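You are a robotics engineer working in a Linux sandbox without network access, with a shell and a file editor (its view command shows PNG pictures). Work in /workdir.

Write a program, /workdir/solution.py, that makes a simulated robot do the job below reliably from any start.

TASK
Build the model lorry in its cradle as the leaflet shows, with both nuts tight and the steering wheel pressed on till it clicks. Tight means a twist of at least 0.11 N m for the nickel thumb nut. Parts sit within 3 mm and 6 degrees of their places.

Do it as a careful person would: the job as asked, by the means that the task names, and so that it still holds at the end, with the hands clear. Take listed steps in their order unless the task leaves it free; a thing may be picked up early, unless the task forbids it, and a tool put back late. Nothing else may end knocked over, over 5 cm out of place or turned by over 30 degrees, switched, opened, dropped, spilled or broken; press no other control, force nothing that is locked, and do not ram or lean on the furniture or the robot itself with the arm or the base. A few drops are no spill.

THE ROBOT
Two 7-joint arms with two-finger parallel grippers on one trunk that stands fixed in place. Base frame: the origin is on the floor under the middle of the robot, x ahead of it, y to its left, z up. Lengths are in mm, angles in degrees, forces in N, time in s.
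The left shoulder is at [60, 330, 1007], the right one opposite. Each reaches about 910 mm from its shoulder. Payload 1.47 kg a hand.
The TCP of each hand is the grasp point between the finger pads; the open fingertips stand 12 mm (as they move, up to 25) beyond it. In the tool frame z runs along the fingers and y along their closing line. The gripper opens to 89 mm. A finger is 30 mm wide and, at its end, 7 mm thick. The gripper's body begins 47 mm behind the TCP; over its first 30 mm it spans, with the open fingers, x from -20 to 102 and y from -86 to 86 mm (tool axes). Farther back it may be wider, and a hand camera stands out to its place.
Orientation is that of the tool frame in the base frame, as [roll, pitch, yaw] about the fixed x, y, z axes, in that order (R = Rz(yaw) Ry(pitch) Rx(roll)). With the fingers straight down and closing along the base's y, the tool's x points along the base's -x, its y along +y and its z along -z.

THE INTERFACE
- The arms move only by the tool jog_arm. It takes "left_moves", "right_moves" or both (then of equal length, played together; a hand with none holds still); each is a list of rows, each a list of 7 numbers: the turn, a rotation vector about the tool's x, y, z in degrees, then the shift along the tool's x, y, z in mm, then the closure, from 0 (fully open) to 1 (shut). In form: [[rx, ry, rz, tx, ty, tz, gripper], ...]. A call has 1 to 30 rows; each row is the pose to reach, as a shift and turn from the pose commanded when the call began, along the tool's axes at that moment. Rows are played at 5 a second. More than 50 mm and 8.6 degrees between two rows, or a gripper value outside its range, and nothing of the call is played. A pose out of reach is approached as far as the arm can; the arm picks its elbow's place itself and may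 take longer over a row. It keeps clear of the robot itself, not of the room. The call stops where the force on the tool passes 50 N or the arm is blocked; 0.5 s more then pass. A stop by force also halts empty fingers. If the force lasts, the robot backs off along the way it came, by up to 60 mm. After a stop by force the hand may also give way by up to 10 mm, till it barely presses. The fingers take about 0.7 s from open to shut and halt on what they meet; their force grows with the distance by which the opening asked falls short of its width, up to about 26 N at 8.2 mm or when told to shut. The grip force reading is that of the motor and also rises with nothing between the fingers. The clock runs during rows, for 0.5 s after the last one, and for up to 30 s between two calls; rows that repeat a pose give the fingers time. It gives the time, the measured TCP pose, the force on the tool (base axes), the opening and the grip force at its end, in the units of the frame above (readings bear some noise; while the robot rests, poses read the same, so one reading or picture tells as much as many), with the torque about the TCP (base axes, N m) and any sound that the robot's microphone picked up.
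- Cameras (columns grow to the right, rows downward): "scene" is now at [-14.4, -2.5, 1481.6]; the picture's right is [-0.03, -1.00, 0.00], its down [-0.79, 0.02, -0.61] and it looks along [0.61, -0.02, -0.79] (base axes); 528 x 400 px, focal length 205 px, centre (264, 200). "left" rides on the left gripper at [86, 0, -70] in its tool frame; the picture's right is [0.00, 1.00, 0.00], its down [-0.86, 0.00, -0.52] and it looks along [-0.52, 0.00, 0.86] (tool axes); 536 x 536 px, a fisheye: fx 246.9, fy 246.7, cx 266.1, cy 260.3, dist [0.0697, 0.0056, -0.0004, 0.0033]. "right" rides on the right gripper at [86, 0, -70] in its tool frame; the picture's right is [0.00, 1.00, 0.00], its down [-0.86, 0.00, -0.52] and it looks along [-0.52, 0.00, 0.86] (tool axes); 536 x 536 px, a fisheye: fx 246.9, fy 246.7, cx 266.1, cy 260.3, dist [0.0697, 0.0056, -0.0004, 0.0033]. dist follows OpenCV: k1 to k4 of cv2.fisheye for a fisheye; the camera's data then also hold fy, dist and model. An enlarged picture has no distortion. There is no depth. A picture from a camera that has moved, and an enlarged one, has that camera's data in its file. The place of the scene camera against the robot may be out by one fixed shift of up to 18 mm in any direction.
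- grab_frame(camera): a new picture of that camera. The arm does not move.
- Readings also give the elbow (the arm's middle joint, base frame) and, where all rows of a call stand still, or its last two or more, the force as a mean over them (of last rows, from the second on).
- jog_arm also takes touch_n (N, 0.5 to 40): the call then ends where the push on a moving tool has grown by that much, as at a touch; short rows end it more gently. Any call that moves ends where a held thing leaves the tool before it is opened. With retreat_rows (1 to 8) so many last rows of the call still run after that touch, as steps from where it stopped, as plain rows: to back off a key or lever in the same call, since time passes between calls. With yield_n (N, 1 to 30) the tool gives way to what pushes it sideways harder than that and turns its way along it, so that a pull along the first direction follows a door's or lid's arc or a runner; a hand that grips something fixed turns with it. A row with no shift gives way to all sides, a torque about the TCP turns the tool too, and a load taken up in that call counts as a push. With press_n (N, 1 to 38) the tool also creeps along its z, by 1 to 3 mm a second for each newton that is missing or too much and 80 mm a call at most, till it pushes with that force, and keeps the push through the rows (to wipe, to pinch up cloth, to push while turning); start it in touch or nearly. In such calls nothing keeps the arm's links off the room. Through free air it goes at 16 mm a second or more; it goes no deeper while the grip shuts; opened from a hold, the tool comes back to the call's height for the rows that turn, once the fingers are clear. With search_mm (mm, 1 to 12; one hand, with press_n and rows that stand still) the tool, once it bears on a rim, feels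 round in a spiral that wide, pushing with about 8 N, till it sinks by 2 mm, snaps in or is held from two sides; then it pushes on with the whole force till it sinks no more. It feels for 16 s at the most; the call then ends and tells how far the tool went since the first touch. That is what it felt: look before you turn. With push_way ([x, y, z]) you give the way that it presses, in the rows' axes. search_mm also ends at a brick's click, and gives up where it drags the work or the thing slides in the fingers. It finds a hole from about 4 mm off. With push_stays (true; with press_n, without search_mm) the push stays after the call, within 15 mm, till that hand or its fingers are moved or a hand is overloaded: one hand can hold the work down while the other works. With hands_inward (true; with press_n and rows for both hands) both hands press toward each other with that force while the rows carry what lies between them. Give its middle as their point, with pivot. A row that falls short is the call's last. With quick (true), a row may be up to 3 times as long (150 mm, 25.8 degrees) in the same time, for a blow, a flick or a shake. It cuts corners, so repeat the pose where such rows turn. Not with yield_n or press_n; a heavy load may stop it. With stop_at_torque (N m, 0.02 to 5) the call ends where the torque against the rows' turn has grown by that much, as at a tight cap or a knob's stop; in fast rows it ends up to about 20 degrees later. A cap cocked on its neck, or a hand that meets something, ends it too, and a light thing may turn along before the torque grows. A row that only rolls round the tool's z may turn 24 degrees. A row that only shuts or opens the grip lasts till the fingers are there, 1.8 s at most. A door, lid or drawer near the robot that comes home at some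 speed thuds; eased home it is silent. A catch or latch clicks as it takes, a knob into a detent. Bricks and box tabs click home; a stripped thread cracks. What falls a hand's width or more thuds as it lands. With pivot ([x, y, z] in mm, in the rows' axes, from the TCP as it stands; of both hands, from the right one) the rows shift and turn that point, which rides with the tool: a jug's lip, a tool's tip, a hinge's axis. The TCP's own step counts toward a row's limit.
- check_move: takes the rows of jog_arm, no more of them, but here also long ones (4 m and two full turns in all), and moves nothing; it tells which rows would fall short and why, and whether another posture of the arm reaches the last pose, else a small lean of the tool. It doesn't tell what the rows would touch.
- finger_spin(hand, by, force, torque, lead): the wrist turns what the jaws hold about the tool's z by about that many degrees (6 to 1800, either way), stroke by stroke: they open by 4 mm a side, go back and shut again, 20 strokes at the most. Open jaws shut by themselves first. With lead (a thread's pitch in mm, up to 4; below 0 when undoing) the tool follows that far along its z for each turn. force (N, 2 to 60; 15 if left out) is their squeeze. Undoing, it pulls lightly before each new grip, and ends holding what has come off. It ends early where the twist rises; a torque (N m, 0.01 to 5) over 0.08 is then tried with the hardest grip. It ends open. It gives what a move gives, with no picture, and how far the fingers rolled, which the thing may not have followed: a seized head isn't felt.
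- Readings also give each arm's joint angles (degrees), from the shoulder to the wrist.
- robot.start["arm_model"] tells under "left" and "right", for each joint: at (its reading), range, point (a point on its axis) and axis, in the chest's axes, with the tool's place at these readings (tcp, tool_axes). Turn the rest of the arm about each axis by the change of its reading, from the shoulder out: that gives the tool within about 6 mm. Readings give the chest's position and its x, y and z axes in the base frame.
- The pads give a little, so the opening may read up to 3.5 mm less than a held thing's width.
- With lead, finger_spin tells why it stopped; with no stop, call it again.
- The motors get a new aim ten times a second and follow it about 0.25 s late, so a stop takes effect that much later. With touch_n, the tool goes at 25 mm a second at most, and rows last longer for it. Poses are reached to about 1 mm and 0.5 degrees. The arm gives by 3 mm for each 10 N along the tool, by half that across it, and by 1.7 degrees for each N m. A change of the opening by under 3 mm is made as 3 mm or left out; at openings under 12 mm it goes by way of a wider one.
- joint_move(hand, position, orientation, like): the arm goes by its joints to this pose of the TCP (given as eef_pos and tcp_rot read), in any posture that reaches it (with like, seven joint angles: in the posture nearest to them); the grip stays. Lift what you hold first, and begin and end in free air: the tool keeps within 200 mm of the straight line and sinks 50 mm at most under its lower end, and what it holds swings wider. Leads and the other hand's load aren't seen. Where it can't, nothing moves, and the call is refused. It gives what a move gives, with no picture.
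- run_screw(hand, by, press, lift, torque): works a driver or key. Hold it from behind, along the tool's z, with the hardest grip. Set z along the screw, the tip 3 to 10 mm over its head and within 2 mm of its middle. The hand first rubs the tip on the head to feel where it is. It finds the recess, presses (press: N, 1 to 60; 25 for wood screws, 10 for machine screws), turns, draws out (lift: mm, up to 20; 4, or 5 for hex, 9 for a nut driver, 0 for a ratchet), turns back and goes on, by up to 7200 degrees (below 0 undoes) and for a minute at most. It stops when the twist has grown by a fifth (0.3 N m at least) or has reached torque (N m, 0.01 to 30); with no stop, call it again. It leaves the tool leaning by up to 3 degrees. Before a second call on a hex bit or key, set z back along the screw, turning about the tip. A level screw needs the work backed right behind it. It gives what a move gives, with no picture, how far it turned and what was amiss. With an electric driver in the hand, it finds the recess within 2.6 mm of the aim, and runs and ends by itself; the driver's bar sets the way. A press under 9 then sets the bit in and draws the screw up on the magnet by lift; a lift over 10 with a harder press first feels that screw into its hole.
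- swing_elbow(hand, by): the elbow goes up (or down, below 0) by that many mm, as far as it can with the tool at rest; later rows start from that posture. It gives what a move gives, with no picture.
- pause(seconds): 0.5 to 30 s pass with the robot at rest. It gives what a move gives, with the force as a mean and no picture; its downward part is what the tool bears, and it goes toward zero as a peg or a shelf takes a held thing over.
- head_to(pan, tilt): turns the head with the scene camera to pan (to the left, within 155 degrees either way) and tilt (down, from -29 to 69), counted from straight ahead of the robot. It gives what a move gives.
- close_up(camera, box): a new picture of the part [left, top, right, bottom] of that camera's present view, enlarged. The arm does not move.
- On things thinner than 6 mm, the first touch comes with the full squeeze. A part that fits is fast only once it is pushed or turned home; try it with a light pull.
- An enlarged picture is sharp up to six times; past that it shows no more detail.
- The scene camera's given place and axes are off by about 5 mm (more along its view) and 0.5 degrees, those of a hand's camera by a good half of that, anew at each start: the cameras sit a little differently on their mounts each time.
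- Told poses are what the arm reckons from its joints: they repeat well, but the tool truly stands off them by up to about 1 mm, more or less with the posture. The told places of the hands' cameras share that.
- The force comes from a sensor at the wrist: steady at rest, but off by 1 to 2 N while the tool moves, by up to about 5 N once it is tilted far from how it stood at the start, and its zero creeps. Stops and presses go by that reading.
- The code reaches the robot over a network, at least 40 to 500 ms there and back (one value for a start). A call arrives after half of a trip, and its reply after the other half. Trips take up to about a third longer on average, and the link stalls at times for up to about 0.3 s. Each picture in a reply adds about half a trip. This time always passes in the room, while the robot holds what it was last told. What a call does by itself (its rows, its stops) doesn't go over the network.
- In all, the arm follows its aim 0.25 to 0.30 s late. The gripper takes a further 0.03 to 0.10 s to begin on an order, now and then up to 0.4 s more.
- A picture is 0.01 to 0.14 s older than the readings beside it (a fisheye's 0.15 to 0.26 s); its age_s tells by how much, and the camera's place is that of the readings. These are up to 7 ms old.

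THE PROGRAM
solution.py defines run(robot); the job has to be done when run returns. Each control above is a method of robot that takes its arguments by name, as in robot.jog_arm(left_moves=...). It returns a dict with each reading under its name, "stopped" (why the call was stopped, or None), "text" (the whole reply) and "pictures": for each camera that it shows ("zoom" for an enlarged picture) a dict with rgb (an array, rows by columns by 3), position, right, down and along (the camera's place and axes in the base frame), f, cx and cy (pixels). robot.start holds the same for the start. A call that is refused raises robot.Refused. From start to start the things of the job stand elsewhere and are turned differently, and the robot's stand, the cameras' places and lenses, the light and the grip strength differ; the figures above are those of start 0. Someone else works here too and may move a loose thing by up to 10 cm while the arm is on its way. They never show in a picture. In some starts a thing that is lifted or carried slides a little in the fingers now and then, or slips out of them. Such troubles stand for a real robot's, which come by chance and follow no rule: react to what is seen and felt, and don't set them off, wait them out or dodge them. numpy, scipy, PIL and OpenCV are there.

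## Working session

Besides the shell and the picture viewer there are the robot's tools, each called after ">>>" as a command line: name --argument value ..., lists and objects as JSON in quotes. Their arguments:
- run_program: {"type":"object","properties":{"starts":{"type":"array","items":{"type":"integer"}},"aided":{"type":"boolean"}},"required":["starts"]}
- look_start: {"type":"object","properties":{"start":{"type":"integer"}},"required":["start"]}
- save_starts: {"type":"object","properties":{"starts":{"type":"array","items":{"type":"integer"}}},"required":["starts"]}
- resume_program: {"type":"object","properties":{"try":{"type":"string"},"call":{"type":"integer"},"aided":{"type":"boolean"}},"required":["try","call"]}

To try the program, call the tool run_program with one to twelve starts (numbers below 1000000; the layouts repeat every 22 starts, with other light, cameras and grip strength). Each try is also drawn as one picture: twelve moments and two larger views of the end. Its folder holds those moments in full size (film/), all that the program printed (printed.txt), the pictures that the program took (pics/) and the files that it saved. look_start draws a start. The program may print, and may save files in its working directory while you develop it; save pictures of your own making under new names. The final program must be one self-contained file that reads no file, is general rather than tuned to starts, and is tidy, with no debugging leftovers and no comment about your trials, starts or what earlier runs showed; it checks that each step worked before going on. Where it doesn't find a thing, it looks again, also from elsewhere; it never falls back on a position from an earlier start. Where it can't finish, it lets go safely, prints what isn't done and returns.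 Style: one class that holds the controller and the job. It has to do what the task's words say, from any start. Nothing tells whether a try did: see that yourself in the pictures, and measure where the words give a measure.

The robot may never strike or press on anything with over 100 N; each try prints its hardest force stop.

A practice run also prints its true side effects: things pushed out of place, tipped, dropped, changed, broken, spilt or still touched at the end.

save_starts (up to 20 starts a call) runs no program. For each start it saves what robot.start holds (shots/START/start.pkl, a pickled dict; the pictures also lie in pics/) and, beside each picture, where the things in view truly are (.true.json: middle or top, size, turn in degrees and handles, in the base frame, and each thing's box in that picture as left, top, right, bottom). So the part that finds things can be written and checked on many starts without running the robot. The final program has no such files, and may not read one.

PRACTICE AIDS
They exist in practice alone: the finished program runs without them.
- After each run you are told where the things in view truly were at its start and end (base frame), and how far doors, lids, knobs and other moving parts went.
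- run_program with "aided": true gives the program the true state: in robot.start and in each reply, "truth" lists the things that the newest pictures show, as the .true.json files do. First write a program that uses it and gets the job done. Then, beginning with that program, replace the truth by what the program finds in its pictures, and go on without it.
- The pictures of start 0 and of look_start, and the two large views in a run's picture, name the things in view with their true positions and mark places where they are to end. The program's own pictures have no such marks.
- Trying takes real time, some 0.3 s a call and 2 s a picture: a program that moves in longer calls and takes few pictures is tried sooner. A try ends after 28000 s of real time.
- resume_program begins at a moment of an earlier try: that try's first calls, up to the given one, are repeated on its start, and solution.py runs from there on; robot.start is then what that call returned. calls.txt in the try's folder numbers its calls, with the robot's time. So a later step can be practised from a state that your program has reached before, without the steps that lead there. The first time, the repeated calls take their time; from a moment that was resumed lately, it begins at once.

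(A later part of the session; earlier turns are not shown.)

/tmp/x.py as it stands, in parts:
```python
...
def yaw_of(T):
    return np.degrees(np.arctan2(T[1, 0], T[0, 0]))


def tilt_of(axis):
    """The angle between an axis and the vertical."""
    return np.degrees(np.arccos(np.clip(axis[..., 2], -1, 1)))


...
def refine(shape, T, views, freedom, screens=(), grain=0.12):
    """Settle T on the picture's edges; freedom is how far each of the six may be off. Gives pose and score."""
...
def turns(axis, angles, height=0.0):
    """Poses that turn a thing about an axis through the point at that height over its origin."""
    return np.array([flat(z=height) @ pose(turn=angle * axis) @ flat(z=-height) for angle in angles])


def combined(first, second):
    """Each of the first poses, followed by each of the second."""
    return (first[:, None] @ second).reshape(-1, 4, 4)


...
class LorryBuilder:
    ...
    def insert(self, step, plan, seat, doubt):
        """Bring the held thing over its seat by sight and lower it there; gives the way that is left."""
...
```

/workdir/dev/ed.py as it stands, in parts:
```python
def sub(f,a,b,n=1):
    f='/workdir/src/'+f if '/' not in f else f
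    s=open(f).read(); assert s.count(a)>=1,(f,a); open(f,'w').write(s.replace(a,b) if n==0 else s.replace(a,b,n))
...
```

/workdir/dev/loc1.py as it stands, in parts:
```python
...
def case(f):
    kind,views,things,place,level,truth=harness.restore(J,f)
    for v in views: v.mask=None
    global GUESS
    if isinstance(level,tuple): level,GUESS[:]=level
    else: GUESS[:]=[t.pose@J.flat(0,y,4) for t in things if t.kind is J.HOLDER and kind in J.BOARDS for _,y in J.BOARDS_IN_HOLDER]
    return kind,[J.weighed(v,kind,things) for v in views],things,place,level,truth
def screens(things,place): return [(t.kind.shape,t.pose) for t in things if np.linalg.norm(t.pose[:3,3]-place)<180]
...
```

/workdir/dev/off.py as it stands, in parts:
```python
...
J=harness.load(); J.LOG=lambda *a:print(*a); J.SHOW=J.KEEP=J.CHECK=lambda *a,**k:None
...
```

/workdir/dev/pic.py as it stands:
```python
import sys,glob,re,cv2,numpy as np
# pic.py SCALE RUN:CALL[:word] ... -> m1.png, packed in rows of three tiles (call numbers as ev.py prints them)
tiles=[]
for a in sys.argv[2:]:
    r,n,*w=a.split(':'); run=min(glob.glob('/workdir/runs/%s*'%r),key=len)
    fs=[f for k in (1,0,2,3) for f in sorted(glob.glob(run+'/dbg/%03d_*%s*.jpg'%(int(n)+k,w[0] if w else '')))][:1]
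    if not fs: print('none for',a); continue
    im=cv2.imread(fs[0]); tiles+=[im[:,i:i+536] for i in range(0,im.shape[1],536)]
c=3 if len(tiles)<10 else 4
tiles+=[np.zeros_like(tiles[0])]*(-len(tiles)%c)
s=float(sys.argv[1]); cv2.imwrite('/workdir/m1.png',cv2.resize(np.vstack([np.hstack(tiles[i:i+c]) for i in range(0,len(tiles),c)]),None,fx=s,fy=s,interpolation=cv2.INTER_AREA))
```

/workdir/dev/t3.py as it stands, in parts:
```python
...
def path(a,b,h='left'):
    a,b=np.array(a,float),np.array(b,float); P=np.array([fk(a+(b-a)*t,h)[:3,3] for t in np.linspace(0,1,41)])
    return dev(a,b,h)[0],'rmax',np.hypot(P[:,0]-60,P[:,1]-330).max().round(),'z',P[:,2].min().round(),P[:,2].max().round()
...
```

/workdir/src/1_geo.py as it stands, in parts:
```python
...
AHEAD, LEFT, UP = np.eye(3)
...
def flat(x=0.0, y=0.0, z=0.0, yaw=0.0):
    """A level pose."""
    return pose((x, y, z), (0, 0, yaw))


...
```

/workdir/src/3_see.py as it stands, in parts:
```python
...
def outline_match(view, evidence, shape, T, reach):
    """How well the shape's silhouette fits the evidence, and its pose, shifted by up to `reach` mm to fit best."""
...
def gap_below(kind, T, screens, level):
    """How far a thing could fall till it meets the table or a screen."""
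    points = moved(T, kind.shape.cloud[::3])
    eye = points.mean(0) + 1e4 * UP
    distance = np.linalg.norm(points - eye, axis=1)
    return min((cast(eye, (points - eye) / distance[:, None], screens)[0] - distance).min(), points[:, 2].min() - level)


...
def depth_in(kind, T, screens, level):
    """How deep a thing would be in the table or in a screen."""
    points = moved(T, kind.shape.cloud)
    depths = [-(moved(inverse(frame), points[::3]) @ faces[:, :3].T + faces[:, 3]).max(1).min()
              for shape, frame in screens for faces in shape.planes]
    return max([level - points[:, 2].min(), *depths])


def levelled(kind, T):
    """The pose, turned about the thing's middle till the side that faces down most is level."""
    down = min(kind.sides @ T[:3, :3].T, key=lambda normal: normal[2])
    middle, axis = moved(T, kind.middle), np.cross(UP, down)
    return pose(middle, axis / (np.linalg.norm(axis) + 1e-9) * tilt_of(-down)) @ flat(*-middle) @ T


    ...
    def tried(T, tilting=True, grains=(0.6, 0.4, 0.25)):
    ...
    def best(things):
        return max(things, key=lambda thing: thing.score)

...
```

View /workdir/m1.png

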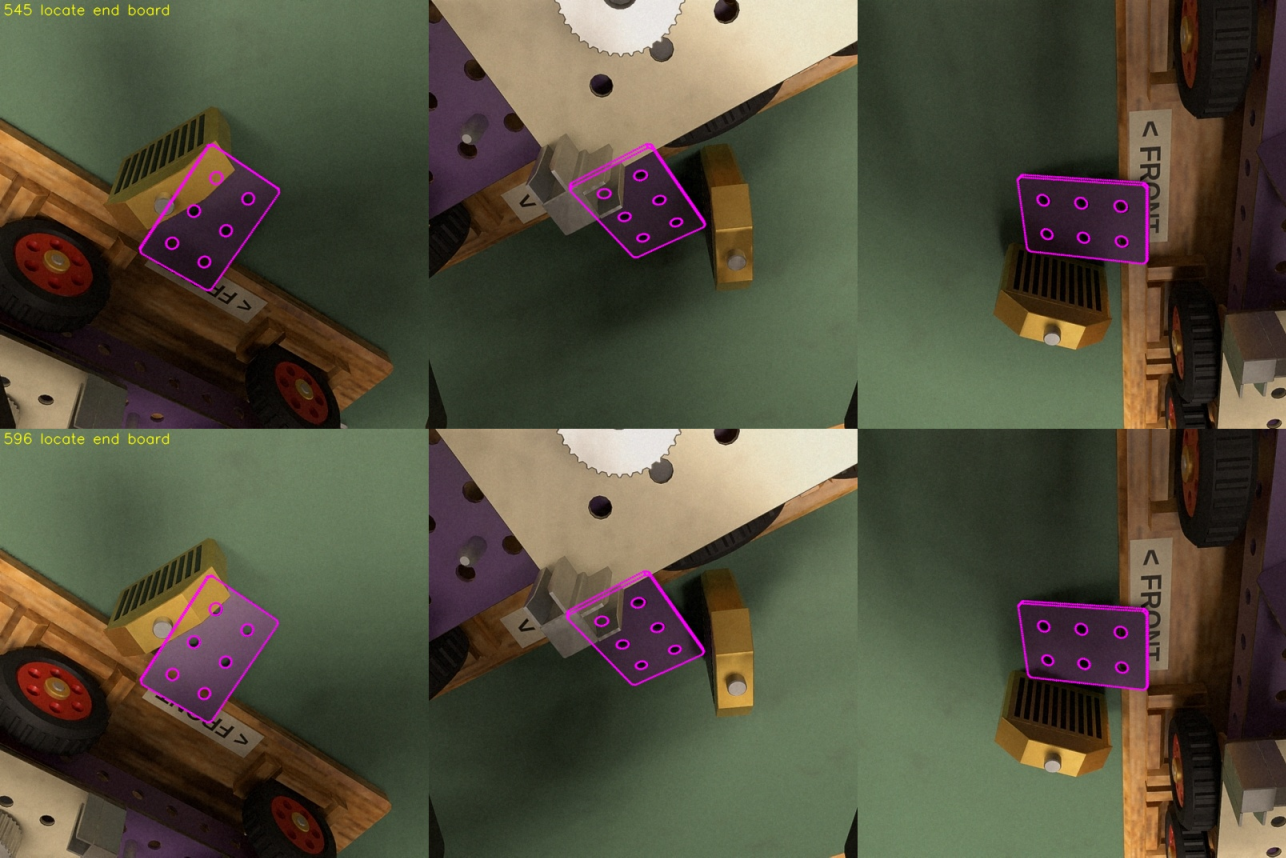

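```bash
cd /workdir && grep -n "^def " src/3_see.py src/4_plan.py src/1_geo.py | cut -c1-140; sed -n '/^def outline_match/,/^def /p' src/3_see.py; sed -n '/^def locate/,/^def /p' src/3_see.py
```

```text
src/3_see.py:5:def lattice(xs, ys, z):
src/3_see.py:10:def sampled(view, image, points):
src/3_see.py:16:def oblong_mask(half_length, half_width, yaw, size):
src/3_see.py:21:def spot_cradle(views, below):
src/3_see.py:36:def fit_cradle(guesses, views):
src/3_see.py:62:def coloured(tints, colour):
src/3_see.py:69:def disc(diameter):
src/3_see.py:73:def logs_of(rgb):
src/3_see.py:78:def tone_of(rgb, usual=None):
src/3_see.py:87:def tints_of(view):
src/3_see.py:95:def fittings_of(kind):
src/3_see.py:101:def weighed(view, kind, things):
src/3_see.py:127:def silhouette(view, shape, T, corner=(0, 0), size=None):
src/3_see.py:136:def has_its_colour(view, kind, T):
src/3_see.py:143:def outline_match(view, evidence, shape, T, reach):
src/3_see.py:160:def make_thing(kind, T, score=1.0):
src/3_see.py:165:def patches(view, colour, kind, level):
src/3_see.py:175:def standing_near(view, evidence, kind, x, y, level):
src/3_see.py:191:def sightings(view, kinds, level):
src/3_see.py:208:def righted(kind, T):
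src/3_see.py:216:def distance_between(kind, one, other):
src/3_see.py:222:def sits(kind, T, goal):
src/3_see.py:230:def leads_in(view, kind, top, ignored):
src/3_see.py:256:def volume_of(views, screens, ticks, level):
src/3_see.py:276:def best_shifts(volume, clouds):
src/3_see.py:285:def climb(volume, points, frames, places, spreads, tilting):
src/3_see.py:304:def gap_below(kind, T, screens, level):
src/3_see.py:312:def rough_poses(kind, views, screens, place, level):
src/3_see.py:340:def depth_in(kind, T, screens, level):
src/3_see.py:348:def levelled(kind, T):
src/3_see.py:355:def locate(kind, views, screens, place, level, guesses=()):
src/3_see.py:383:def overlap(one, other):
src/3_see.py:389:def lay_of_the_table(views, things, middle, cell=8):
src/4_plan.py:12:def tool_pose(position, yaw, lean=0.0, side=0.0):
src/4_plan.py:19:def angles_of(tool):
src/4_plan.py:25:def gap_between(one, other):
src/4_plan.py:30:def between(start, end, step=45.0, turn=7.5):
src/4_plan.py:37:def stretch_of(shoulder, tools):
src/4_plan.py:44:def strain_of(shoulder, tools):
src/4_plan.py:56:def way_out(tool):
src/4_plan.py:62:def tip_of(opening):
src/4_plan.py:67:def opening_for(width):
src/4_plan.py:72:def hand_boxes(inner, outer):
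src/4_plan.py:81:def hand_screen(opening):
src/4_plan.py:88:def gaps_to(tools, boxes, points):
src/4_plan.py:96:def nearest_to(tool, boxes, cloud):
src/4_plan.py:105:def clearance(tool, boxes, cloud):
src/4_plan.py:109:def lowest_of(tools, boxes):
src/4_plan.py:115:def thinned(cloud, middle):
src/4_plan.py:123:def holds_of(kind, frame, width):
src/4_plan.py:155:def over(spot, kind, T, height):
src/4_plan.py:160:def slanted_holds(kind, T):
src/4_plan.py:170:def cheapest(costs, sides, limit):
src/1_geo.py:17:def wrap(angle, period=360.0):
src/1_geo.py:21:def pose(position=(0, 0, 0), turn=(0, 0, 0)):
src/1_geo.py:29:def flat(x=0.0, y=0.0, z=0.0, yaw=0.0):
src/1_geo.py:34:def heading(vector):
src/1_geo.py:38:def radius_of(vector):
src/1_geo.py:43:def direction(yaw):
src/1_geo.py:48:def inverse(T):
src/1_geo.py:52:def moved(T, points):
src/1_geo.py:56:def yaw_of(T):
src/1_geo.py:60:def tilt_of(axis):
src/1_geo.py:65:def turn_of(T):
src/1_geo.py:69:def nudged(T, step):
src/1_geo.py:76:def project(view, points):
src/1_geo.py:88:def shows(view, point, margin=0):
src/1_geo.py:94:def rays_of(view, pixels):
src/1_geo.py:101:def on_level(view, pixels, z):
src/1_geo.py:107:def seen_from(view, frame):
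src/1_geo.py:115:def box(x0, x1, y0, y1, z0, z1):
src/1_geo.py:119:def circle(x, y, z, radius, sides=24):
src/1_geo.py:124:def oblong(x0, x1, y0, y1, z, corner=0.0):
src/1_geo.py:133:def turned(x, y, *rings):
src/1_geo.py:138:def axes(points, order):
src/1_geo.py:143:def mirrored(solids, *names):
src/1_geo.py:150:def planes_of(solid):
src/1_geo.py:155:def screen_of(solids):
src/1_geo.py:160:def skin_of(solid, faces, spacing=3.5):
src/1_geo.py:168:def make_shape(solids, marks=(), holes=(), spacing=1.0):
src/1_geo.py:210:def merged(members):
src/1_geo.py:223:def cast(eye, rays, screens):
src/1_geo.py:240:def hidden(points, eye, screens):
src/1_geo.py:248:def visible_edges(shape, T, view, screens=(), most=900):
src/1_geo.py:273:def edge_strength(view, edges, offsets):
src/1_geo.py:299:def edge_rows(shape, T, views, screens, offsets, most=900):
src/1_geo.py:309:def saturated(contrast):
src/1_geo.py:313:def search(shape, T, views, reach, screens=(), pitch=0.5):
src/1_geo.py:332:def peaks_of(contrast, offsets):
src/1_geo.py:340:def nearest_peaks(places, worth, expected, width):
src/1_geo.py:348:def refine(shape, T, views, freedom, screens=(), grain=0.12):
src/1_geo.py:367:def best_fit(fits):
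src/1_geo.py:372:def apparent_gap(shape, one, other, view):
def outline_match(view, evidence, shape, T, reach):
    """How well the shape's silhouette fits the evidence, and its pose, shifted by up to `reach` mm to fit best."""
    if moved(inverse(view.pose) @ T, shape.corners)[:, 2].min() < 50:
        return 0.0, T
    middle = moved(T, shape.corners.mean(0))
    scale = view.fx / ((middle - view.pose[:3, 3]) @ view.pose[:3, 2])
    pixels, margin, slack = project(view, moved(T, shape.corners)), int(4 * scale) + 1, int(reach * scale)
    corner = pixels.min(0).astype(int) - margin
    size = pixels.max(0).astype(int) + margin - corner + 2
    inside = silhouette(view, shape, T, corner, size[::-1])
    ring = cv2.dilate(inside, disc(2 * margin)) - inside
    template = inside / max(inside.sum(), 1) - ring / max(ring.sum(), 1)
    window = cv2.warpAffine(evidence, np.c_[np.eye(2), slack - corner], tuple(size + 2 * slack), borderValue=0.25)
    _, score, _, place = cv2.minMaxLoc(cv2.matchTemplate(window, template.astype(np.float32), cv2.TM_CCORR))
    return score, flat(*(on_level(view, project(view, [middle]) + place - slack, middle[2])[0] - middle)) @ T


def make_thing(kind, T, score=1.0):
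def locate(kind, views, screens, place, level, guesses=()):
    """The thing of the kind, any way up, that fits weighed views of a place best; level poses are likelier."""
    def tried(T, tilting=True, grains=(0.6, 0.4, 0.25)):
        freedom = np.array([1, 1, 1, turn * tilting, turn * tilting, turn])
        for grain in grains:
            T, score = refine(kind.shape, T, views, freedom * grain * 8, screens, grain)
        match = np.mean([outline_match(view, view.evidence, kind.shape, T, 0)[0] for view in views])
        resting = depth_in(kind, T, screens, level) < 3 and gap_below(kind, T, screens, level) < 4
        known = any(shape is kind.shape and distance_between(kind, T, frame) < 6 for shape, frame in screens)
        odds = (0 if known else 1) * (1 if resting else 0.75) * (1 if tilting else 1.12)
        return make_thing(kind, T, (match + 0.3) * score * odds)

    def best(things):
        return max(things, key=lambda thing: thing.score)

    turn = np.degrees(6 / kind.size)
    poses = [search(kind.shape, T, views, (12, 12, 0, 0, 0, 3), screens, 0.8)[0] for T in guesses
             if np.linalg.norm((moved(T, kind.middle) - place)[:2]) < kind.size / 2 + 30]
    poses += rough_poses(kind, views, screens, place, level)
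    found = sorted(map(tried, poses), key=lambda thing: -thing.score)[:3]
    found += [tried(found[0].pose @ turns(axis, [180], kind.middle[2])[0]) for axis in np.eye(3)]
    free, flush = best(found), best(tried(levelled(kind, thing.pose), False) for thing in found)
    thing = best([free, flush])
    T = righted(kind, tried(thing.pose, thing is free, [0.15]).pose)
    height = moved(T, kind.shape.corners)[:, 2].min() - level
    return make_thing(kind, flat(z=-height * (thing is flush and abs(height) < 2)) @ T, thing.score)


def overlap(one, other):
```

```bash
cd /workdir && python3 dev/ev.py 064_start225 90 175 | cut -c1-200 | head -40
```

```text
92 grasp [-0.27 -0.48 -0.19]
94 kept 0.54
97 kept 0.52
106 down 0.5
108 placed wheel set [0.71 0.71 0.51 0.41]
108 sits [0.9 -0.31 -0.03] [-0.4 0.29 0.45] aside 1.0 rise 0.3
108 sits [0.9 -0.31 -0.03] [-0.4 0.29 0.45] aside 1.0 rise 0.3
108 plan wheel set (right, c2.0 w4, tip, [0, 0, 12.22], [23.43, -0, 0], [0.01, -0, 0], goal 0 room 20.0) 
111 refit wheel set [0.74 0.74 0.74] [-0.29 0.3 -0.27] -0.35
111 plan wheel set (right, c2.0 w4, tip, [0, 0, 12.22], [23.09, 0, -0], [0.01, -0, 0], goal 0 room 20.0) 
117 grasp [0.17 0 0.33]
119 kept 0.57
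122 kept 0.53
128 down -0.2
130 placed wheel set [0.71 0.71 0.52 0.43]
130 sits [0.77 -0.67 -0.24] [-0.36 0.23 0.25] aside 1.0 rise 0.1
130 sits [0.77 -0.67 -0.24] [-0.36 0.23 0.25] aside 1.0 rise 0.1
130 plan chassis (right, c4.4 w44, tip, [16, 0, 16], [89.82, -0, 0], [90.01, -0, 0], goal 0 room 20.0) 
133 refit chassis [0.86 0.86 0.66 0.86 0.66] [-0.4 0.25 -0.48] -0.0
133 plan chassis (right, c4.1 w44, tip, [16, 0, 16], [89.82, 0, 0], [90.01, -0, 0], goal 0 room 20.0) 
139 grasp [0.15 -0.01 -0.35]
142 INJECT chassis height 61.0 w 33.7
143 SETBACK the chassis slipped out of the fingers
146 search chassis [[385.09, -397.07, 759.23], [404.45, -288.45, 795.24], [396.61, -496.09, 749.28]]
155 locate chassis 0.7 [386.97 -383.69 775.78] 50.08
155 sits [-28.05 33.11 4.14] [-50.08 -0.11 0.6] aside 61.6 rise 21.2
158 placed wheel set [0.66 0.66 0.47 0.47]
158 sits [0.89 -0.19 0.4] [-0.26 0.26 0.24] aside 1.0 rise 0.6
158 sits [0.89 -0.19 0.4] [-0.26 0.26 0.24] aside 1.0 rise 0.6
161 placed wheel set [0.67 0.68 0.48 0.48]
161 sits [0.79 -0.5 0.34] [-0.3 0.25 0.24] aside 1.0 rise 0.6
161 sits [0.79 -0.5 0.34] [-0.3 0.25 0.24] aside 1.0 rise 0.6
164 placed wheel set [0.69 0.69 0.69 0.46]
164 sits [0.99 0.56 -0.29] [-0.22 0.32 -0.03] aside 1.3 rise -0.1
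164 sits [0.99 0.56 -0.29] [-0.22 0.32 -0.03] aside 1.3 rise -0.1
164 plan chassis (right, c12.9 w44, tip, [12.97, -0, 21.54], [-65.56, -18.58, 54.01], [-89.8, -30, 0], goal 0 room 5.0) 
167 refit chassis [0.22 0.22 0.22] [0.75 1.25 0.37] -0.17
167 SETBACK the chassis is not where it was
171 search chassis [[386.89, -395.73, 759.59], [397.14, -493.84, 749.24], [407.19, -285.29, 779.96]]
```

```bash
cd /workdir && python3 dev/ev.py 064_start232 300 500 | grep -v "^[0-9]* \(sits\|kept\|placed\|refit\|down\|grasp\)" | cut -c1-160 | head -40
```

```text
342 plan end board (right, c14.6 w41, tip, [-0, 10.79, -1.14], [42.89, 40, -0], [-43.04, 40, 0], goal 0 room 13.7) (+1)
346 plan end board (right, c11.4 w41, tip, [0, -0.54, 21.07], [43.18, 30, -0], [-43.04, 30, 0], goal 1 room 10.6) 
355 INJECT end board height 88.0 w 30.9
356 SETBACK the end board slipped out of the fingers
361 search end board []
370 locate end board 0.32 [588.11 9.53 791.92] 89.4
379 locate end board 0.21 [565.91 15.46 791.84] 24.04
384 search end board []
389 search end board [[957.03, 151.46, 748.92]]
392 search end board [[550.07, 29.84, 759.51]]
395 search end board []
400 search end board []
403 search end board []
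414 locate end board 0.21 [934.26 98.21 759.86] 41.08
423 locate end board 0.17 [863.26 95.26 785.59] 0.0
432 locate end board 0.24 [562.63 13.92 770.36] 0.0
432 SETBACK a end board was not found
434 plan end board (right, c14.9 w41, tip, [-0, 10.79, -1.14], [42.89, 40, -0], [-43.04, 40, 0], goal 0 room 13.7) 
438 plan end board (right, c14.1 w41, tip, [-0, 10.79, -1.14], [43.18, 40, -0], [-43.04, 40, 0], goal 0 room 13.2) 
447 INJECT end board height 76.0 w 30.9
448 SETBACK the end board slipped out of the fingers
451 search end board [[679.65, -42.85, 804.46]]
460 locate end board 1.01 [680.23 -41.32 795.88] 90.0
460 plan end board (right, c21.8 w41, tip, [0, -9.09, 13.79], [107.08, 40, 0], [136.96, -50, 0], goal 1 room 1.5) 
463 plan end board (right, c21.5 w41, tip, [0, -9.09, 13.79], [107.04, 40, 0], [136.96, -50, 0], goal 1 room 1.6) 
471 SETBACK the end board slipped out of the fingers
474 search end board [[691.86, -40.22, 804.41]]
483 locate end board 1.02 [692.34 -40.01 796.11] 90.0
483 plan end board (left, c22.4 w41, tip, [0, 6.64, 13.22], [91.58, -30, 0], [-43.04, 60, 0], goal 1 room 1.6) 
488 plan end board (left, c21.0 w41, tip, [0, 6.64, 13.22], [91.32, -30, 0], [-43.04, 60, 0], goal 1 room 1.9) 
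496 SETBACK the fingers missed the end board
```

```bash
cd /workdir && python3 dev/pic.py 0.8 064_start232:370 064_start232:379
```

```text
(no output)
```

View /workdir/m1.png

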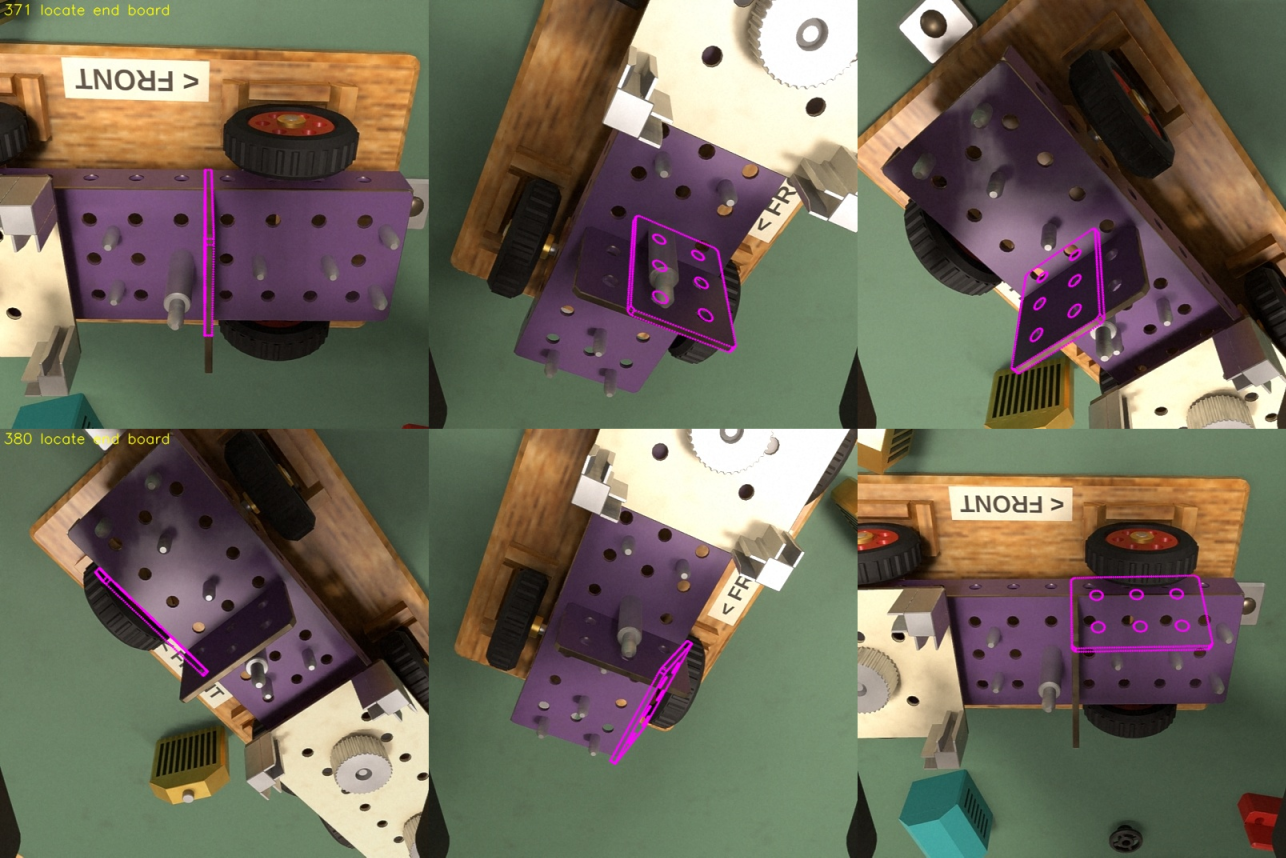

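```bash
cd /workdir && grep -n "def KEEP" -A12 dev/harness.py; ls runs/064_start232/ | grep -v state | head; ls runs/064_start232/dbg | grep -v jpg | head; cat dev/off.py; ls dev; sed -n '/^def rough_poses/,/^def depth_in/p' src/3_see.py; sed -n '/^def turns/,/^def /p' src/*.py; grep -n "def board_kind\|END_BOARD\b" src/2_parts.py | head
```

```text
46:    def KEEP(name,x):
47-        if name=='locate': save(J,(x[0],[slim(v) for v in x[1]],*x[2:],spy.truth()),'dbg/%03d_case.pkl'%spy.n)
48-        else: pickle.dump(x,open(name+'.pkl','wb'))
49-    J.KEEP=KEEP
50-def slim(v): return types.SimpleNamespace(**{**{k:x for k,x in vars(v).items() if k not in('evidence','depth')},'mask':None})
51-def named(J):
52-    d={k:v for k,v in vars(J).items() if k.isupper() and isinstance(v,types.SimpleNamespace)}
53-    for i,st in enumerate(J.LEAFLET):
54-        d['step%d'%i]=st
55-        for j,x in enumerate(st.seats): d['seat%d_%d'%(i,j)]=x
56-    return d
57-def save(J,obj,f):
58-    ids={id(v):k for k,v in named(J).items()}
calls.txt
dbg
film
film.png
log.txt
pics
printed.txt
solution.py
survey.pkl
037_cal.pkl
040_cal.pkl
043_cal.pkl
046_cal.pkl
056_cal.pkl
059_cal.pkl
062_cal.pkl
065_cal.pkl
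073_refit_wheel_set.pkl
086_search_wheel_set.pkl
import sys,pickle,glob,types,time,cv2; sys.path.insert(0,'/workdir/dev')
import harness,numpy as np
from show import mont,lab
J=harness.load(); J.LOG=lambda *a:print(*a); J.SHOW=J.KEEP=J.CHECK=lambda *a,**k:None
def rundir(run): return min(glob.glob('/workdir/runs/%s*'%run),key=len)
def state(run,call):
    st,extra=harness.restore(J,rundir(run)+'/state_%03d.pkl'%call)
    b=J.LorryBuilder.__new__(J.LorryBuilder); vars(b).update(st); harness.upgrade(J,b); return b,types.SimpleNamespace(**extra)
def dbg(run,pat): return [pickle.load(open(f,'rb')) for f in sorted(glob.glob(rundir(run)+'/dbg/'+pat+'*.pkl'))]
def draw(view,items,screens=(),col=(255,0,255)):
    im=view.rgb.copy()
    for sh,T in items:
        for u in J.visible_edges(sh,T,view,screens,600).pixels: cv2.circle(im,tuple(np.round(u*8).astype(int)),6,col,-1,cv2.LINE_AA,3)
    return im
__pycache__
bias.py
build.py
cal0.py
close.pkl
col0.py
col1.py
cover.py
cradles.pkl
cradles2.pkl
crop.py
dbg.py
det0.py
dims.py
dims2.py
dims3.py
e1.py
e2.py
e3.py
e4.py
e5.py
e52.py
e53.py
e54.py
e55.py
e56.py
e6.py
e7.py
ed.py
ev.py
exp1.py
exp2.py
exp3.py
fallback_056.py
find0.py
fk.py
geo.py
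hand_old.pkl
hand_y.pkl
hand_z.pkl
handcases.pkl
harness.py
joints.py
lg.py
lib0.py
lib1.py
loc1.py
loc_before.txt
locall.py
mdl.py
meas.py
nutsw.py
nutsw2.py
obs0.py
off.py
ortho0.py
pic.py
plan0.py
refit.pkl
show.py
slips.py
stat0.py
stat1.py
sum.py
survey12.pkl
survey15.pkl
survey17.pkl
survey2.pkl
survey20.pkl
survey5.pkl
survey6.pkl
survey7.pkl
survey9.pkl
t1.py
t2.py
t3.py
t4.py
t5.py
t6.py
t7.py
t8.py
t9.py
then.sh
top.py
world12.pkl
world15.pkl
world17.pkl
world2.pkl
world20.pkl
world5.pkl
world6.pkl
world7.pkl
wrap.sh
def rough_poses(kind, views, screens, place, level):
    """Poses in which a thing near a place lies within the evidence of all views: on each side, and tilted."""
    cell, half = max(1.3, kind.size / 50), kind.size / 2 + 45
    corner = np.array([place[0] - half, place[1] - half, level - 4.5 * cell])
    ticks = [np.arange(start, start + length, cell) for start, length in zip(corner, (2 * half, 2 * half, 135))]
    volume = volume_of(views, screens, ticks, level)
    volume = 0.25 * volume + 0.75 * maximum_filter(volume, 3)
    middle = kind.shape.cloud.mean(0)
    points = (np.random.default_rng(0).permutation(kind.shape.cloud)[:150] - middle) / cell
    sides = np.concatenate([turns(AHEAD, (0, 90, 180, 270)), turns(LEFT, (90, 270))])
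    frames = combined(turns(UP, range(0, 360, 15)), sides)[:, :3, :3]
    coarse = gaussian_filter(maximum_filter(volume, 2), 1)[::3, ::3, ::3]
    places = 3.0 * best_shifts(coarse, points[:50] @ frames.transpose(0, 2, 1) / 3)
    spreads, poses = (kind.size / cell / 20, kind.size / cell / 40, 0.4), []
    for tilting, wanted, group in [(False, 2, slice(side, None, 6)) for side in range(6)] + [(True, 8, slice(None))]:
        wanted += len(poses)
        climbed = climb(volume, points, frames[group], places[group], spreads, tilting)
        for frame, position in climbed[:60 if tilting else 8]:
            T = righted(kind, np.block([[frame, (corner + cell * position - frame @ middle)[:, None]], [np.eye(4)[3]]]))
            gap = 0 if tilting else gap_below(kind, T, screens, level)
            T = flat(z=-gap * (-5 < gap < 9)) @ T
            if all(distance_between(kind, T, other) > max(2.5, kind.size / 25) for other in poses):
                poses.append(T)
            if len(poses) == wanted:
                break
    return poses


def depth_in(kind, T, screens, level):
def turns(axis, angles, height=0.0):
    """Poses that turn a thing about an axis through the point at that height over its origin."""
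    return np.array([flat(z=height) @ pose(turn=angle * axis) @ flat(z=-height) for angle in angles])


def combined(first, second):
167:END_BOARD = make_kind("end board", board_shape(20.7, 1), "purple",
179:BOARDS = (END_BOARD, SIDE_BOARD)
180:BOARDS_IN_HOLDER = ((SIDE_BOARD, -54), (SIDE_BOARD, -18), (END_BOARD, 18), (END_BOARD, 54))
198:    make_step(END_BOARD, (BED,), [flat(x, 0, 10, 90) for x in (-52.15, 52.15)], 16),
```

```bash
cd /workdir && cat dev/loc1.py; echo ------; cat dev/locall.py; wc -l dev/loc_before.txt; ls runs/*/dbg/*_case.pkl | wc -l; sed -n '/^def board_shape/,/^def /p;160,182p' src/2_parts.py
```

```text
import sys; sys.path.insert(0,'/workdir/dev')
from off import *
GUESS=[]
def case(f):
    kind,views,things,place,level,truth=harness.restore(J,f)
    for v in views: v.mask=None
    global GUESS
    if isinstance(level,tuple): level,GUESS[:]=level
    else: GUESS[:]=[t.pose@J.flat(0,y,4) for t in things if t.kind is J.HOLDER and kind in J.BOARDS for _,y in J.BOARDS_IN_HOLDER]
    return kind,[J.weighed(v,kind,things) for v in views],things,place,level,truth
def screens(things,place): return [(t.kind.shape,t.pose) for t in things if np.linalg.norm(t.pose[:3,3]-place)<180]
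if __name__=='__main__':
    f=glob.glob(rundir(sys.argv[1])+'/dbg/%s_case.pkl'%sys.argv[2])[0]
    kind,views,things,place,level,truth=case(f)
    t0=time.time(); th=J.locate(kind,views,screens(things,place),place,level,GUESS); print(time.time()-t0,th.score,J.moved(th.pose,kind.middle),place,[(t['name'],t.get('centre'),t.get('tilt')) for t in truth or [] if kind.name in t['name']])
    ims=[draw(v,[(kind.shape,th.pose)],screens(things,place)) for v in views]+[np.repeat((v.evidence*255).astype(np.uint8)[...,None],3,2) for v in views]
    ims=[cv2.resize(i,(440,440)) for i in ims]
    cv2.imwrite('m1.png',np.vstack([np.hstack(ims[:3]),np.hstack(ims[3:])])[...,::-1])
------
from loc1 import *
import re
from multiprocessing import Pool
def one(f):
    kind,views,things,place,level,truth=case(f)
    th=J.locate(kind,views,screens(things,place),place,level,GUESS); m=J.moved(th.pose,kind.middle); c=J.moved(th.pose,(kind.shape.corners.min(0)+kind.shape.corners.max(0))/2)
    known=[J.moved(t.pose,(kind.shape.corners.min(0)+kind.shape.corners.max(0))/2) for t in things if t.kind is kind]
    tr=[t for t in truth or [] if kind.name in t['name'] and not (kind is J.CAB and 'roof' in t['name']) and 'centre' in t and all(np.linalg.norm(k-t['centre'])>7 for k in known)]
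    t=min(tr,key=lambda t:np.linalg.norm(t['centre']-c),default=None)
    return '%s %s %s %.2f tilt %d '%(f.split('/')[-3],f.split('/')[-1][:-9],kind.name,th.score,J.tilt_of(th.pose[:3,2]))+('err %.0f off %.0f z%d tilt %s'%(np.linalg.norm(t['centre']-c),np.linalg.norm(t['centre']-place),t['centre'][2]-740,t.get('tilt')) if t else 'at %s'%c.round())
if __name__=='__main__':
    fs=[f for f in sorted(glob.glob('/workdir/runs/*/dbg/*_case.pkl')) if re.search(sys.argv[1],f) and not (len(sys.argv)>2 and re.search(sys.argv[2],f))]
    J.LOG=lambda *a:None
    with Pool(2) as p:
        for r in p.imap(one,fs): print(r)
306 dev/loc_before.txt
769
def board_shape(length, columns):
    plate = axes(np.vstack([oblong(-length, length, 0, 28, y, 1) for y in (-0.9, 0.9)]), "xzy")
    places = [(PITCH * i, 14 + PITCH * j) for i in range(-columns, columns + 1) for j in (-0.5, 0.5)]
    return make_shape([plate], holes=side_holes(places, 0.9), spacing=0.7)


def seat_shape():
HALF_TURN = (0, 180)
CRADLE = make_kind("cradle", cradle_shape(), "wood", period=360)
HOLDER = make_kind("board holder", holder_shape(), "wood")
WHEEL_SET = make_kind("wheel set", wheel_set_shape(), "black", [pinch("x", 4), pinch("x", 37.7)], 3, spin=LEFT)
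CHASSIS = make_kind("chassis", chassis_shape(), "purple", [pinch("y", 44), pinch("z", 14, 16)], period=360)
BED = make_kind("load bed", bed_shape(), "cream", [pinch("y", 58), pinch("z", 1.5, 9.25)])
NUT = make_kind("nut", nut_shape(), "nickel", [pinch("y", 19)], 2, flip=LEFT, spin=UP, clarity=0.7)
END_BOARD = make_kind("end board", board_shape(20.7, 1), "purple",
                      [pinch("y", 1.8), pinch("x", 41.4), pinch("z", 28, 14)], 2, flip=LEFT)
SIDE_BOARD = make_kind("side board", board_shape(46.6, 3), "purple",
                       [pinch("y", 1.8), pinch("z", 28, 14)], 2, flip=LEFT)
SEAT = make_kind("seat", seat_shape(), "red", [pinch("y", 32), pinch("x", 12)], period=360)
BONNET = make_kind("bonnet", bonnet_shape(), "teal", [pinch("y", 32), pinch("x", 38)])
RADIATOR = make_kind("radiator", radiator_shape(), "brass", [pinch("y", 36), pinch("x", 10)])
STEERING_WHEEL = make_kind("steering wheel", steering_wheel_shape(), "black",
                           [pinch("y", 19), pinch("y", 8.4)], spin=UP)
CAB = make_kind("cab", cab_shape(), "cream", [pinch("y", 48), pinch("x", 40)])
ROOF = make_kind("roof", roof_shape(), "teal", [pinch("y", 52), pinch("x", 44)])
LOOSE = (HOLDER, WHEEL_SET, CHASSIS, BED, NUT, SEAT, BONNET, RADIATOR, STEERING_WHEEL, CAB, ROOF)
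BOARDS = (END_BOARD, SIDE_BOARD)
BOARDS_IN_HOLDER = ((SIDE_BOARD, -54), (SIDE_BOARD, -18), (END_BOARD, 18), (END_BOARD, 54))
```

```bash
cd /workdir && cp -r src src_v4 && sed -n '/^def search/,/^def peaks_of/p' src/1_geo.py && python3 - <<'E'
import sys; sys.path.insert(0,'/workdir/dev')
from ed import *
sub('src/3_see.py','''    free, flush = best(found), best(tried(levelled(kind, thing.pose), False) for thing in found)
''','''    if kind in BOARDS and best(found).score < CERTAIN:  # its plane may be right, but not its place in that
        ways = combined([flat(x, 0, z) for x in (-9, 0, 9) for z in (-9, 0, 9)], turns(LEFT, (0, 90), kind.middle[2]))
        found.append(best(map(tried, levelled(kind, best(found).pose) @ ways)))
    free, flush = best(found), best(tried(levelled(kind, thing.pose), False) for thing in found)
''')
E
sed -n '/^def combined/,/^def /p' src/*.py | head -5; python3 dev/loc1.py 064_start232 371; ls runs/064_start232/dbg/*case*
```

```text
def search(shape, T, views, reach, screens=(), pitch=0.5):
    """The best pose on a grid round T; reach gives the half range of each of the six freedoms."""
    radius = np.linalg.norm(shape.corners - shape.corners.mean(0), axis=1).max()
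    unit = np.repeat([1.0, np.radians(radius)], 3)
    counts = np.round(np.asarray(reach) * unit / pitch).astype(int)
    grid = np.array(list(itertools.product(*(range(-n, n + 1) for n in counts)))) * pitch / unit
    half = int(np.linalg.norm(counts[:3]) + counts[3:].sum()) + 3
    contrast, weight, slopes, _ = edge_rows(shape, T, views, screens, np.arange(-half, half + 1) * pitch, 400)
    if len(weight) < 8:
        return T, 0.0
    gain = saturated(contrast)
    gain = (gain - 0.7 * cv2.blur(gain, (7, 1))) * weight[:, None] / weight.sum()
    rows = (np.arange(len(weight)) * gain.shape[1])[:, None]
    scores = np.concatenate([
        gain.ravel()[rows + np.clip(np.rint(slopes @ part.T / pitch).astype(int) + half, 0, 2 * half)].sum(0)
        for part in np.array_split(grid, len(grid) // 2000 + 1)])
    return nudged(T, grid[scores.argmax()]), scores.max()


def peaks_of(contrast, offsets):
def combined(first, second):
    """Each of the first poses, followed by each of the second."""
    return (first[:, None] @ second).reshape(-1, 4, 4)


runs/064_start232/dbg/095_case.pkl
runs/064_start232/dbg/371_case.pkl
runs/064_start232/dbg/380_case.pkl
runs/064_start232/dbg/415_case.pkl
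runs/064_start232/dbg/424_case.pkl
runs/064_start232/dbg/433_case.pkl
runs/064_start232/dbg/461_case.pkl
runs/064_start232/dbg/484_case.pkl
runs/064_start232/dbg/517_case.pkl
runs/064_start232/dbg/545_case.pkl
runs/064_start232/dbg/562_case.pkl
runs/064_start232/dbg/579_case.pkl
runs/064_start232/dbg/596_case.pkl
runs/064_start232/dbg/613_case.pkl
runs/064_start232/dbg/630_case.pkl
runs/064_start232/dbg/647_case.pkl
runs/064_start232/dbg/670_case.pkl
runs/064_start232/dbg/687_case.pkl
runs/064_start232/dbg/704_case.pkl
runs/064_start232/dbg/721_case.pkl
runs/064_start232/dbg/738_case.pklTraceback (most recent call last):
  File "/workdir/dev/loc1.py", line 15, in <module>
    t0=time.time(); th=J.locate(kind,views,screens(things,place),place,level,GUESS); print(time.time()-t0,th.score,J.moved(th.pose,kind.middle),place,[(t['name'],t.get('centre'),t.get('tilt')) for t in truth or [] if kind.name in t['name']])
                       ~~~~~~~~^^^^^^^^^^^^^^^^^^^^^^^^^^^^^^^^^^^^^^^^^^^^^^^^^^^^
  File "job.py", line 960, in locate
    ways = combined([flat(x, 0, z) for x in (-9, 0, 9) for z in (-9, 0, 9)], turns(LEFT, (0, 90), kind.middle[2]))
  File "job.py", line 502, in combined
    return (first[:, None] @ second).reshape(-1, 4, 4)
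            ~~~~~^^^^^^^^^
TypeError: list indices must be integers or slices, not tuple
```

```bash
cd /workdir && python3 - <<'E'
import sys; sys.path.insert(0,'/workdir/dev')
from ed import *
sub('src/3_see.py','''        ways = combined([flat(x, 0, z) for x in (-9, 0, 9) for z in (-9, 0, 9)], turns(LEFT, (0, 90), kind.middle[2]))
''','''        shifts = np.array([flat(x, 0, z) for x in (-9, 0, 9) for z in (-9, 0, 9)])
        ways = combined(shifts, turns(LEFT, (0, 90), kind.middle[2]))
''')
E
python3 dev/loc1.py 064_start232 371
```

```text
11.364130973815918 0.3208280080042443 [588.11   9.53 791.92] [591.66  17.29 760.28] [('end board', [593.0, 14.0, 799.0], 0), ('end board', [861.0, -75.0, 758.0], 0)]
```

View /workdir/m1.png

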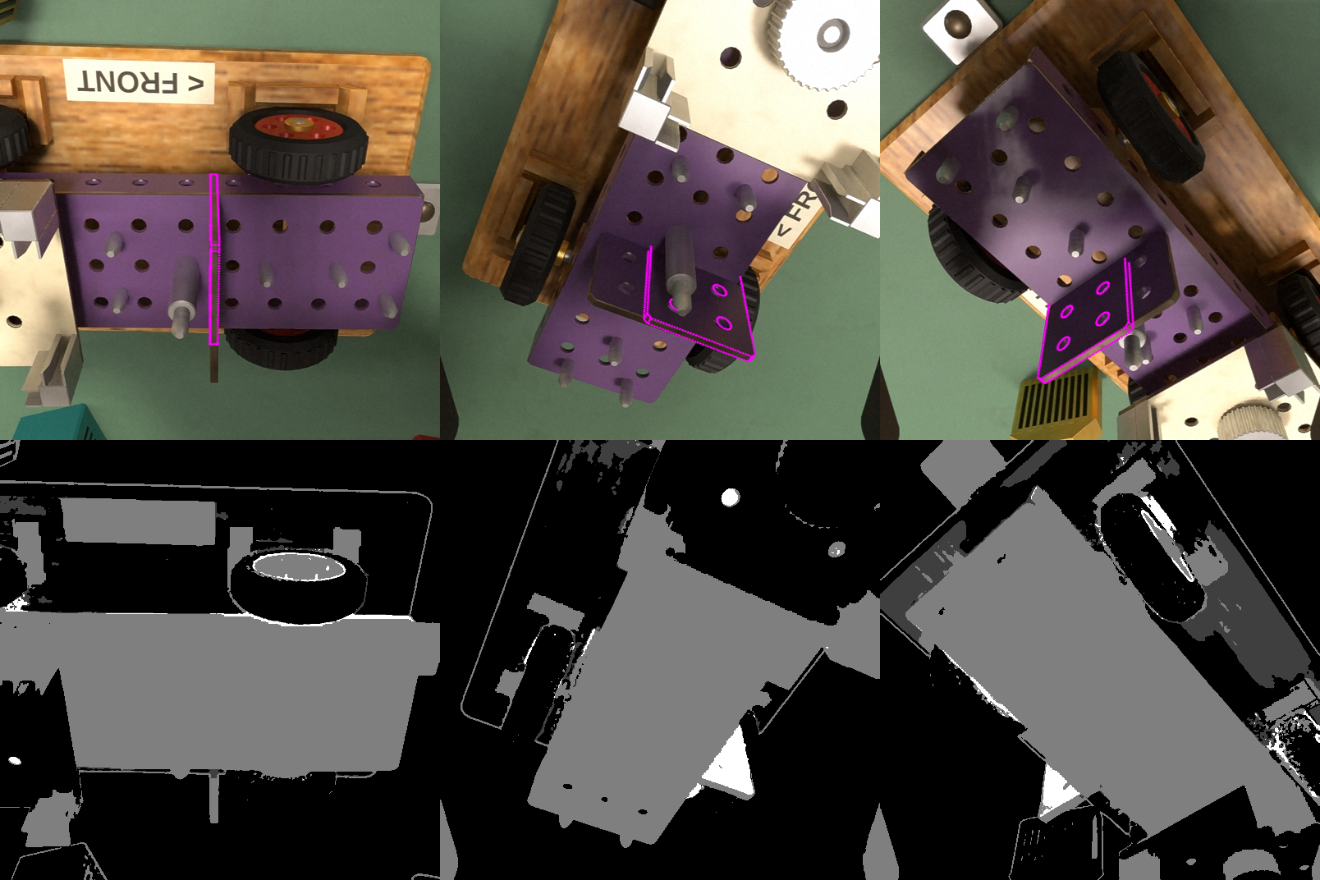

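```bash
cd /workdir && cat > /tmp/t1.py <<'E'
import sys; sys.path.insert(0,'/workdir/dev')
from loc1 import *
f='/workdir/runs/064_start232/dbg/371_case.pkl'
kind,views,things,place,level,truth=case(f); sc=screens(things,place)
T=J.flat(593,14,785,-43.04+90)
for yaw in (-43.04,-43.04+90):
  T=J.flat(593,14,785,yaw)
  for grain in (0.6,0.4,0.25):
    T,score=J.refine(kind.shape,T,views,np.array([1,1,1,7,7,7])*grain*8,sc,grain)
  print(T[:3,3],J.yaw_of(T),J.tilt_of(T[:3,2]),score,[J.outline_match(v,v.evidence,kind.shape,T,0)[0] for v in views],J.depth_in(kind,T,sc,level),J.gap_below(kind,T,sc,level))
E
python3 /tmp/t1.py; sed -n '/^def depth_in/,/^def locate/p' src/3_see.py
```

```text
[590.62  14.41 787.58] -44.36903487446914 3.7420705137104435 0.2808157534163722 [0.15896645188331604, 0.02650321274995804, 0.09684158861637115] 1.0535513221867383 -19.718606891581658
[592.48  14.58 784.59] 46.12242782542674 0.2558517336505426 0.8299132629696444 [0.13742491602897644, 0.21652251482009888, 0.1925712674856186] 0.5097730066546546 -0.45977388603569125
def depth_in(kind, T, screens, level):
    """How deep a thing would be in the table or in a screen."""
    points = moved(T, kind.shape.cloud)
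    depths = [-(moved(inverse(frame), points[::3]) @ faces[:, :3].T + faces[:, 3]).max(1).min()
              for shape, frame in screens for faces in shape.planes]
    return max([level - points[:, 2].min(), *depths])


def levelled(kind, T):
    """The pose, turned about the thing's middle till the side that faces down most is level."""
    down = min(kind.sides @ T[:3, :3].T, key=lambda normal: normal[2])
    middle, axis = moved(T, kind.middle), np.cross(UP, down)
    return pose(middle, axis / (np.linalg.norm(axis) + 1e-9) * tilt_of(-down)) @ flat(*-middle) @ T


def locate(kind, views, screens, place, level, guesses=()):
```

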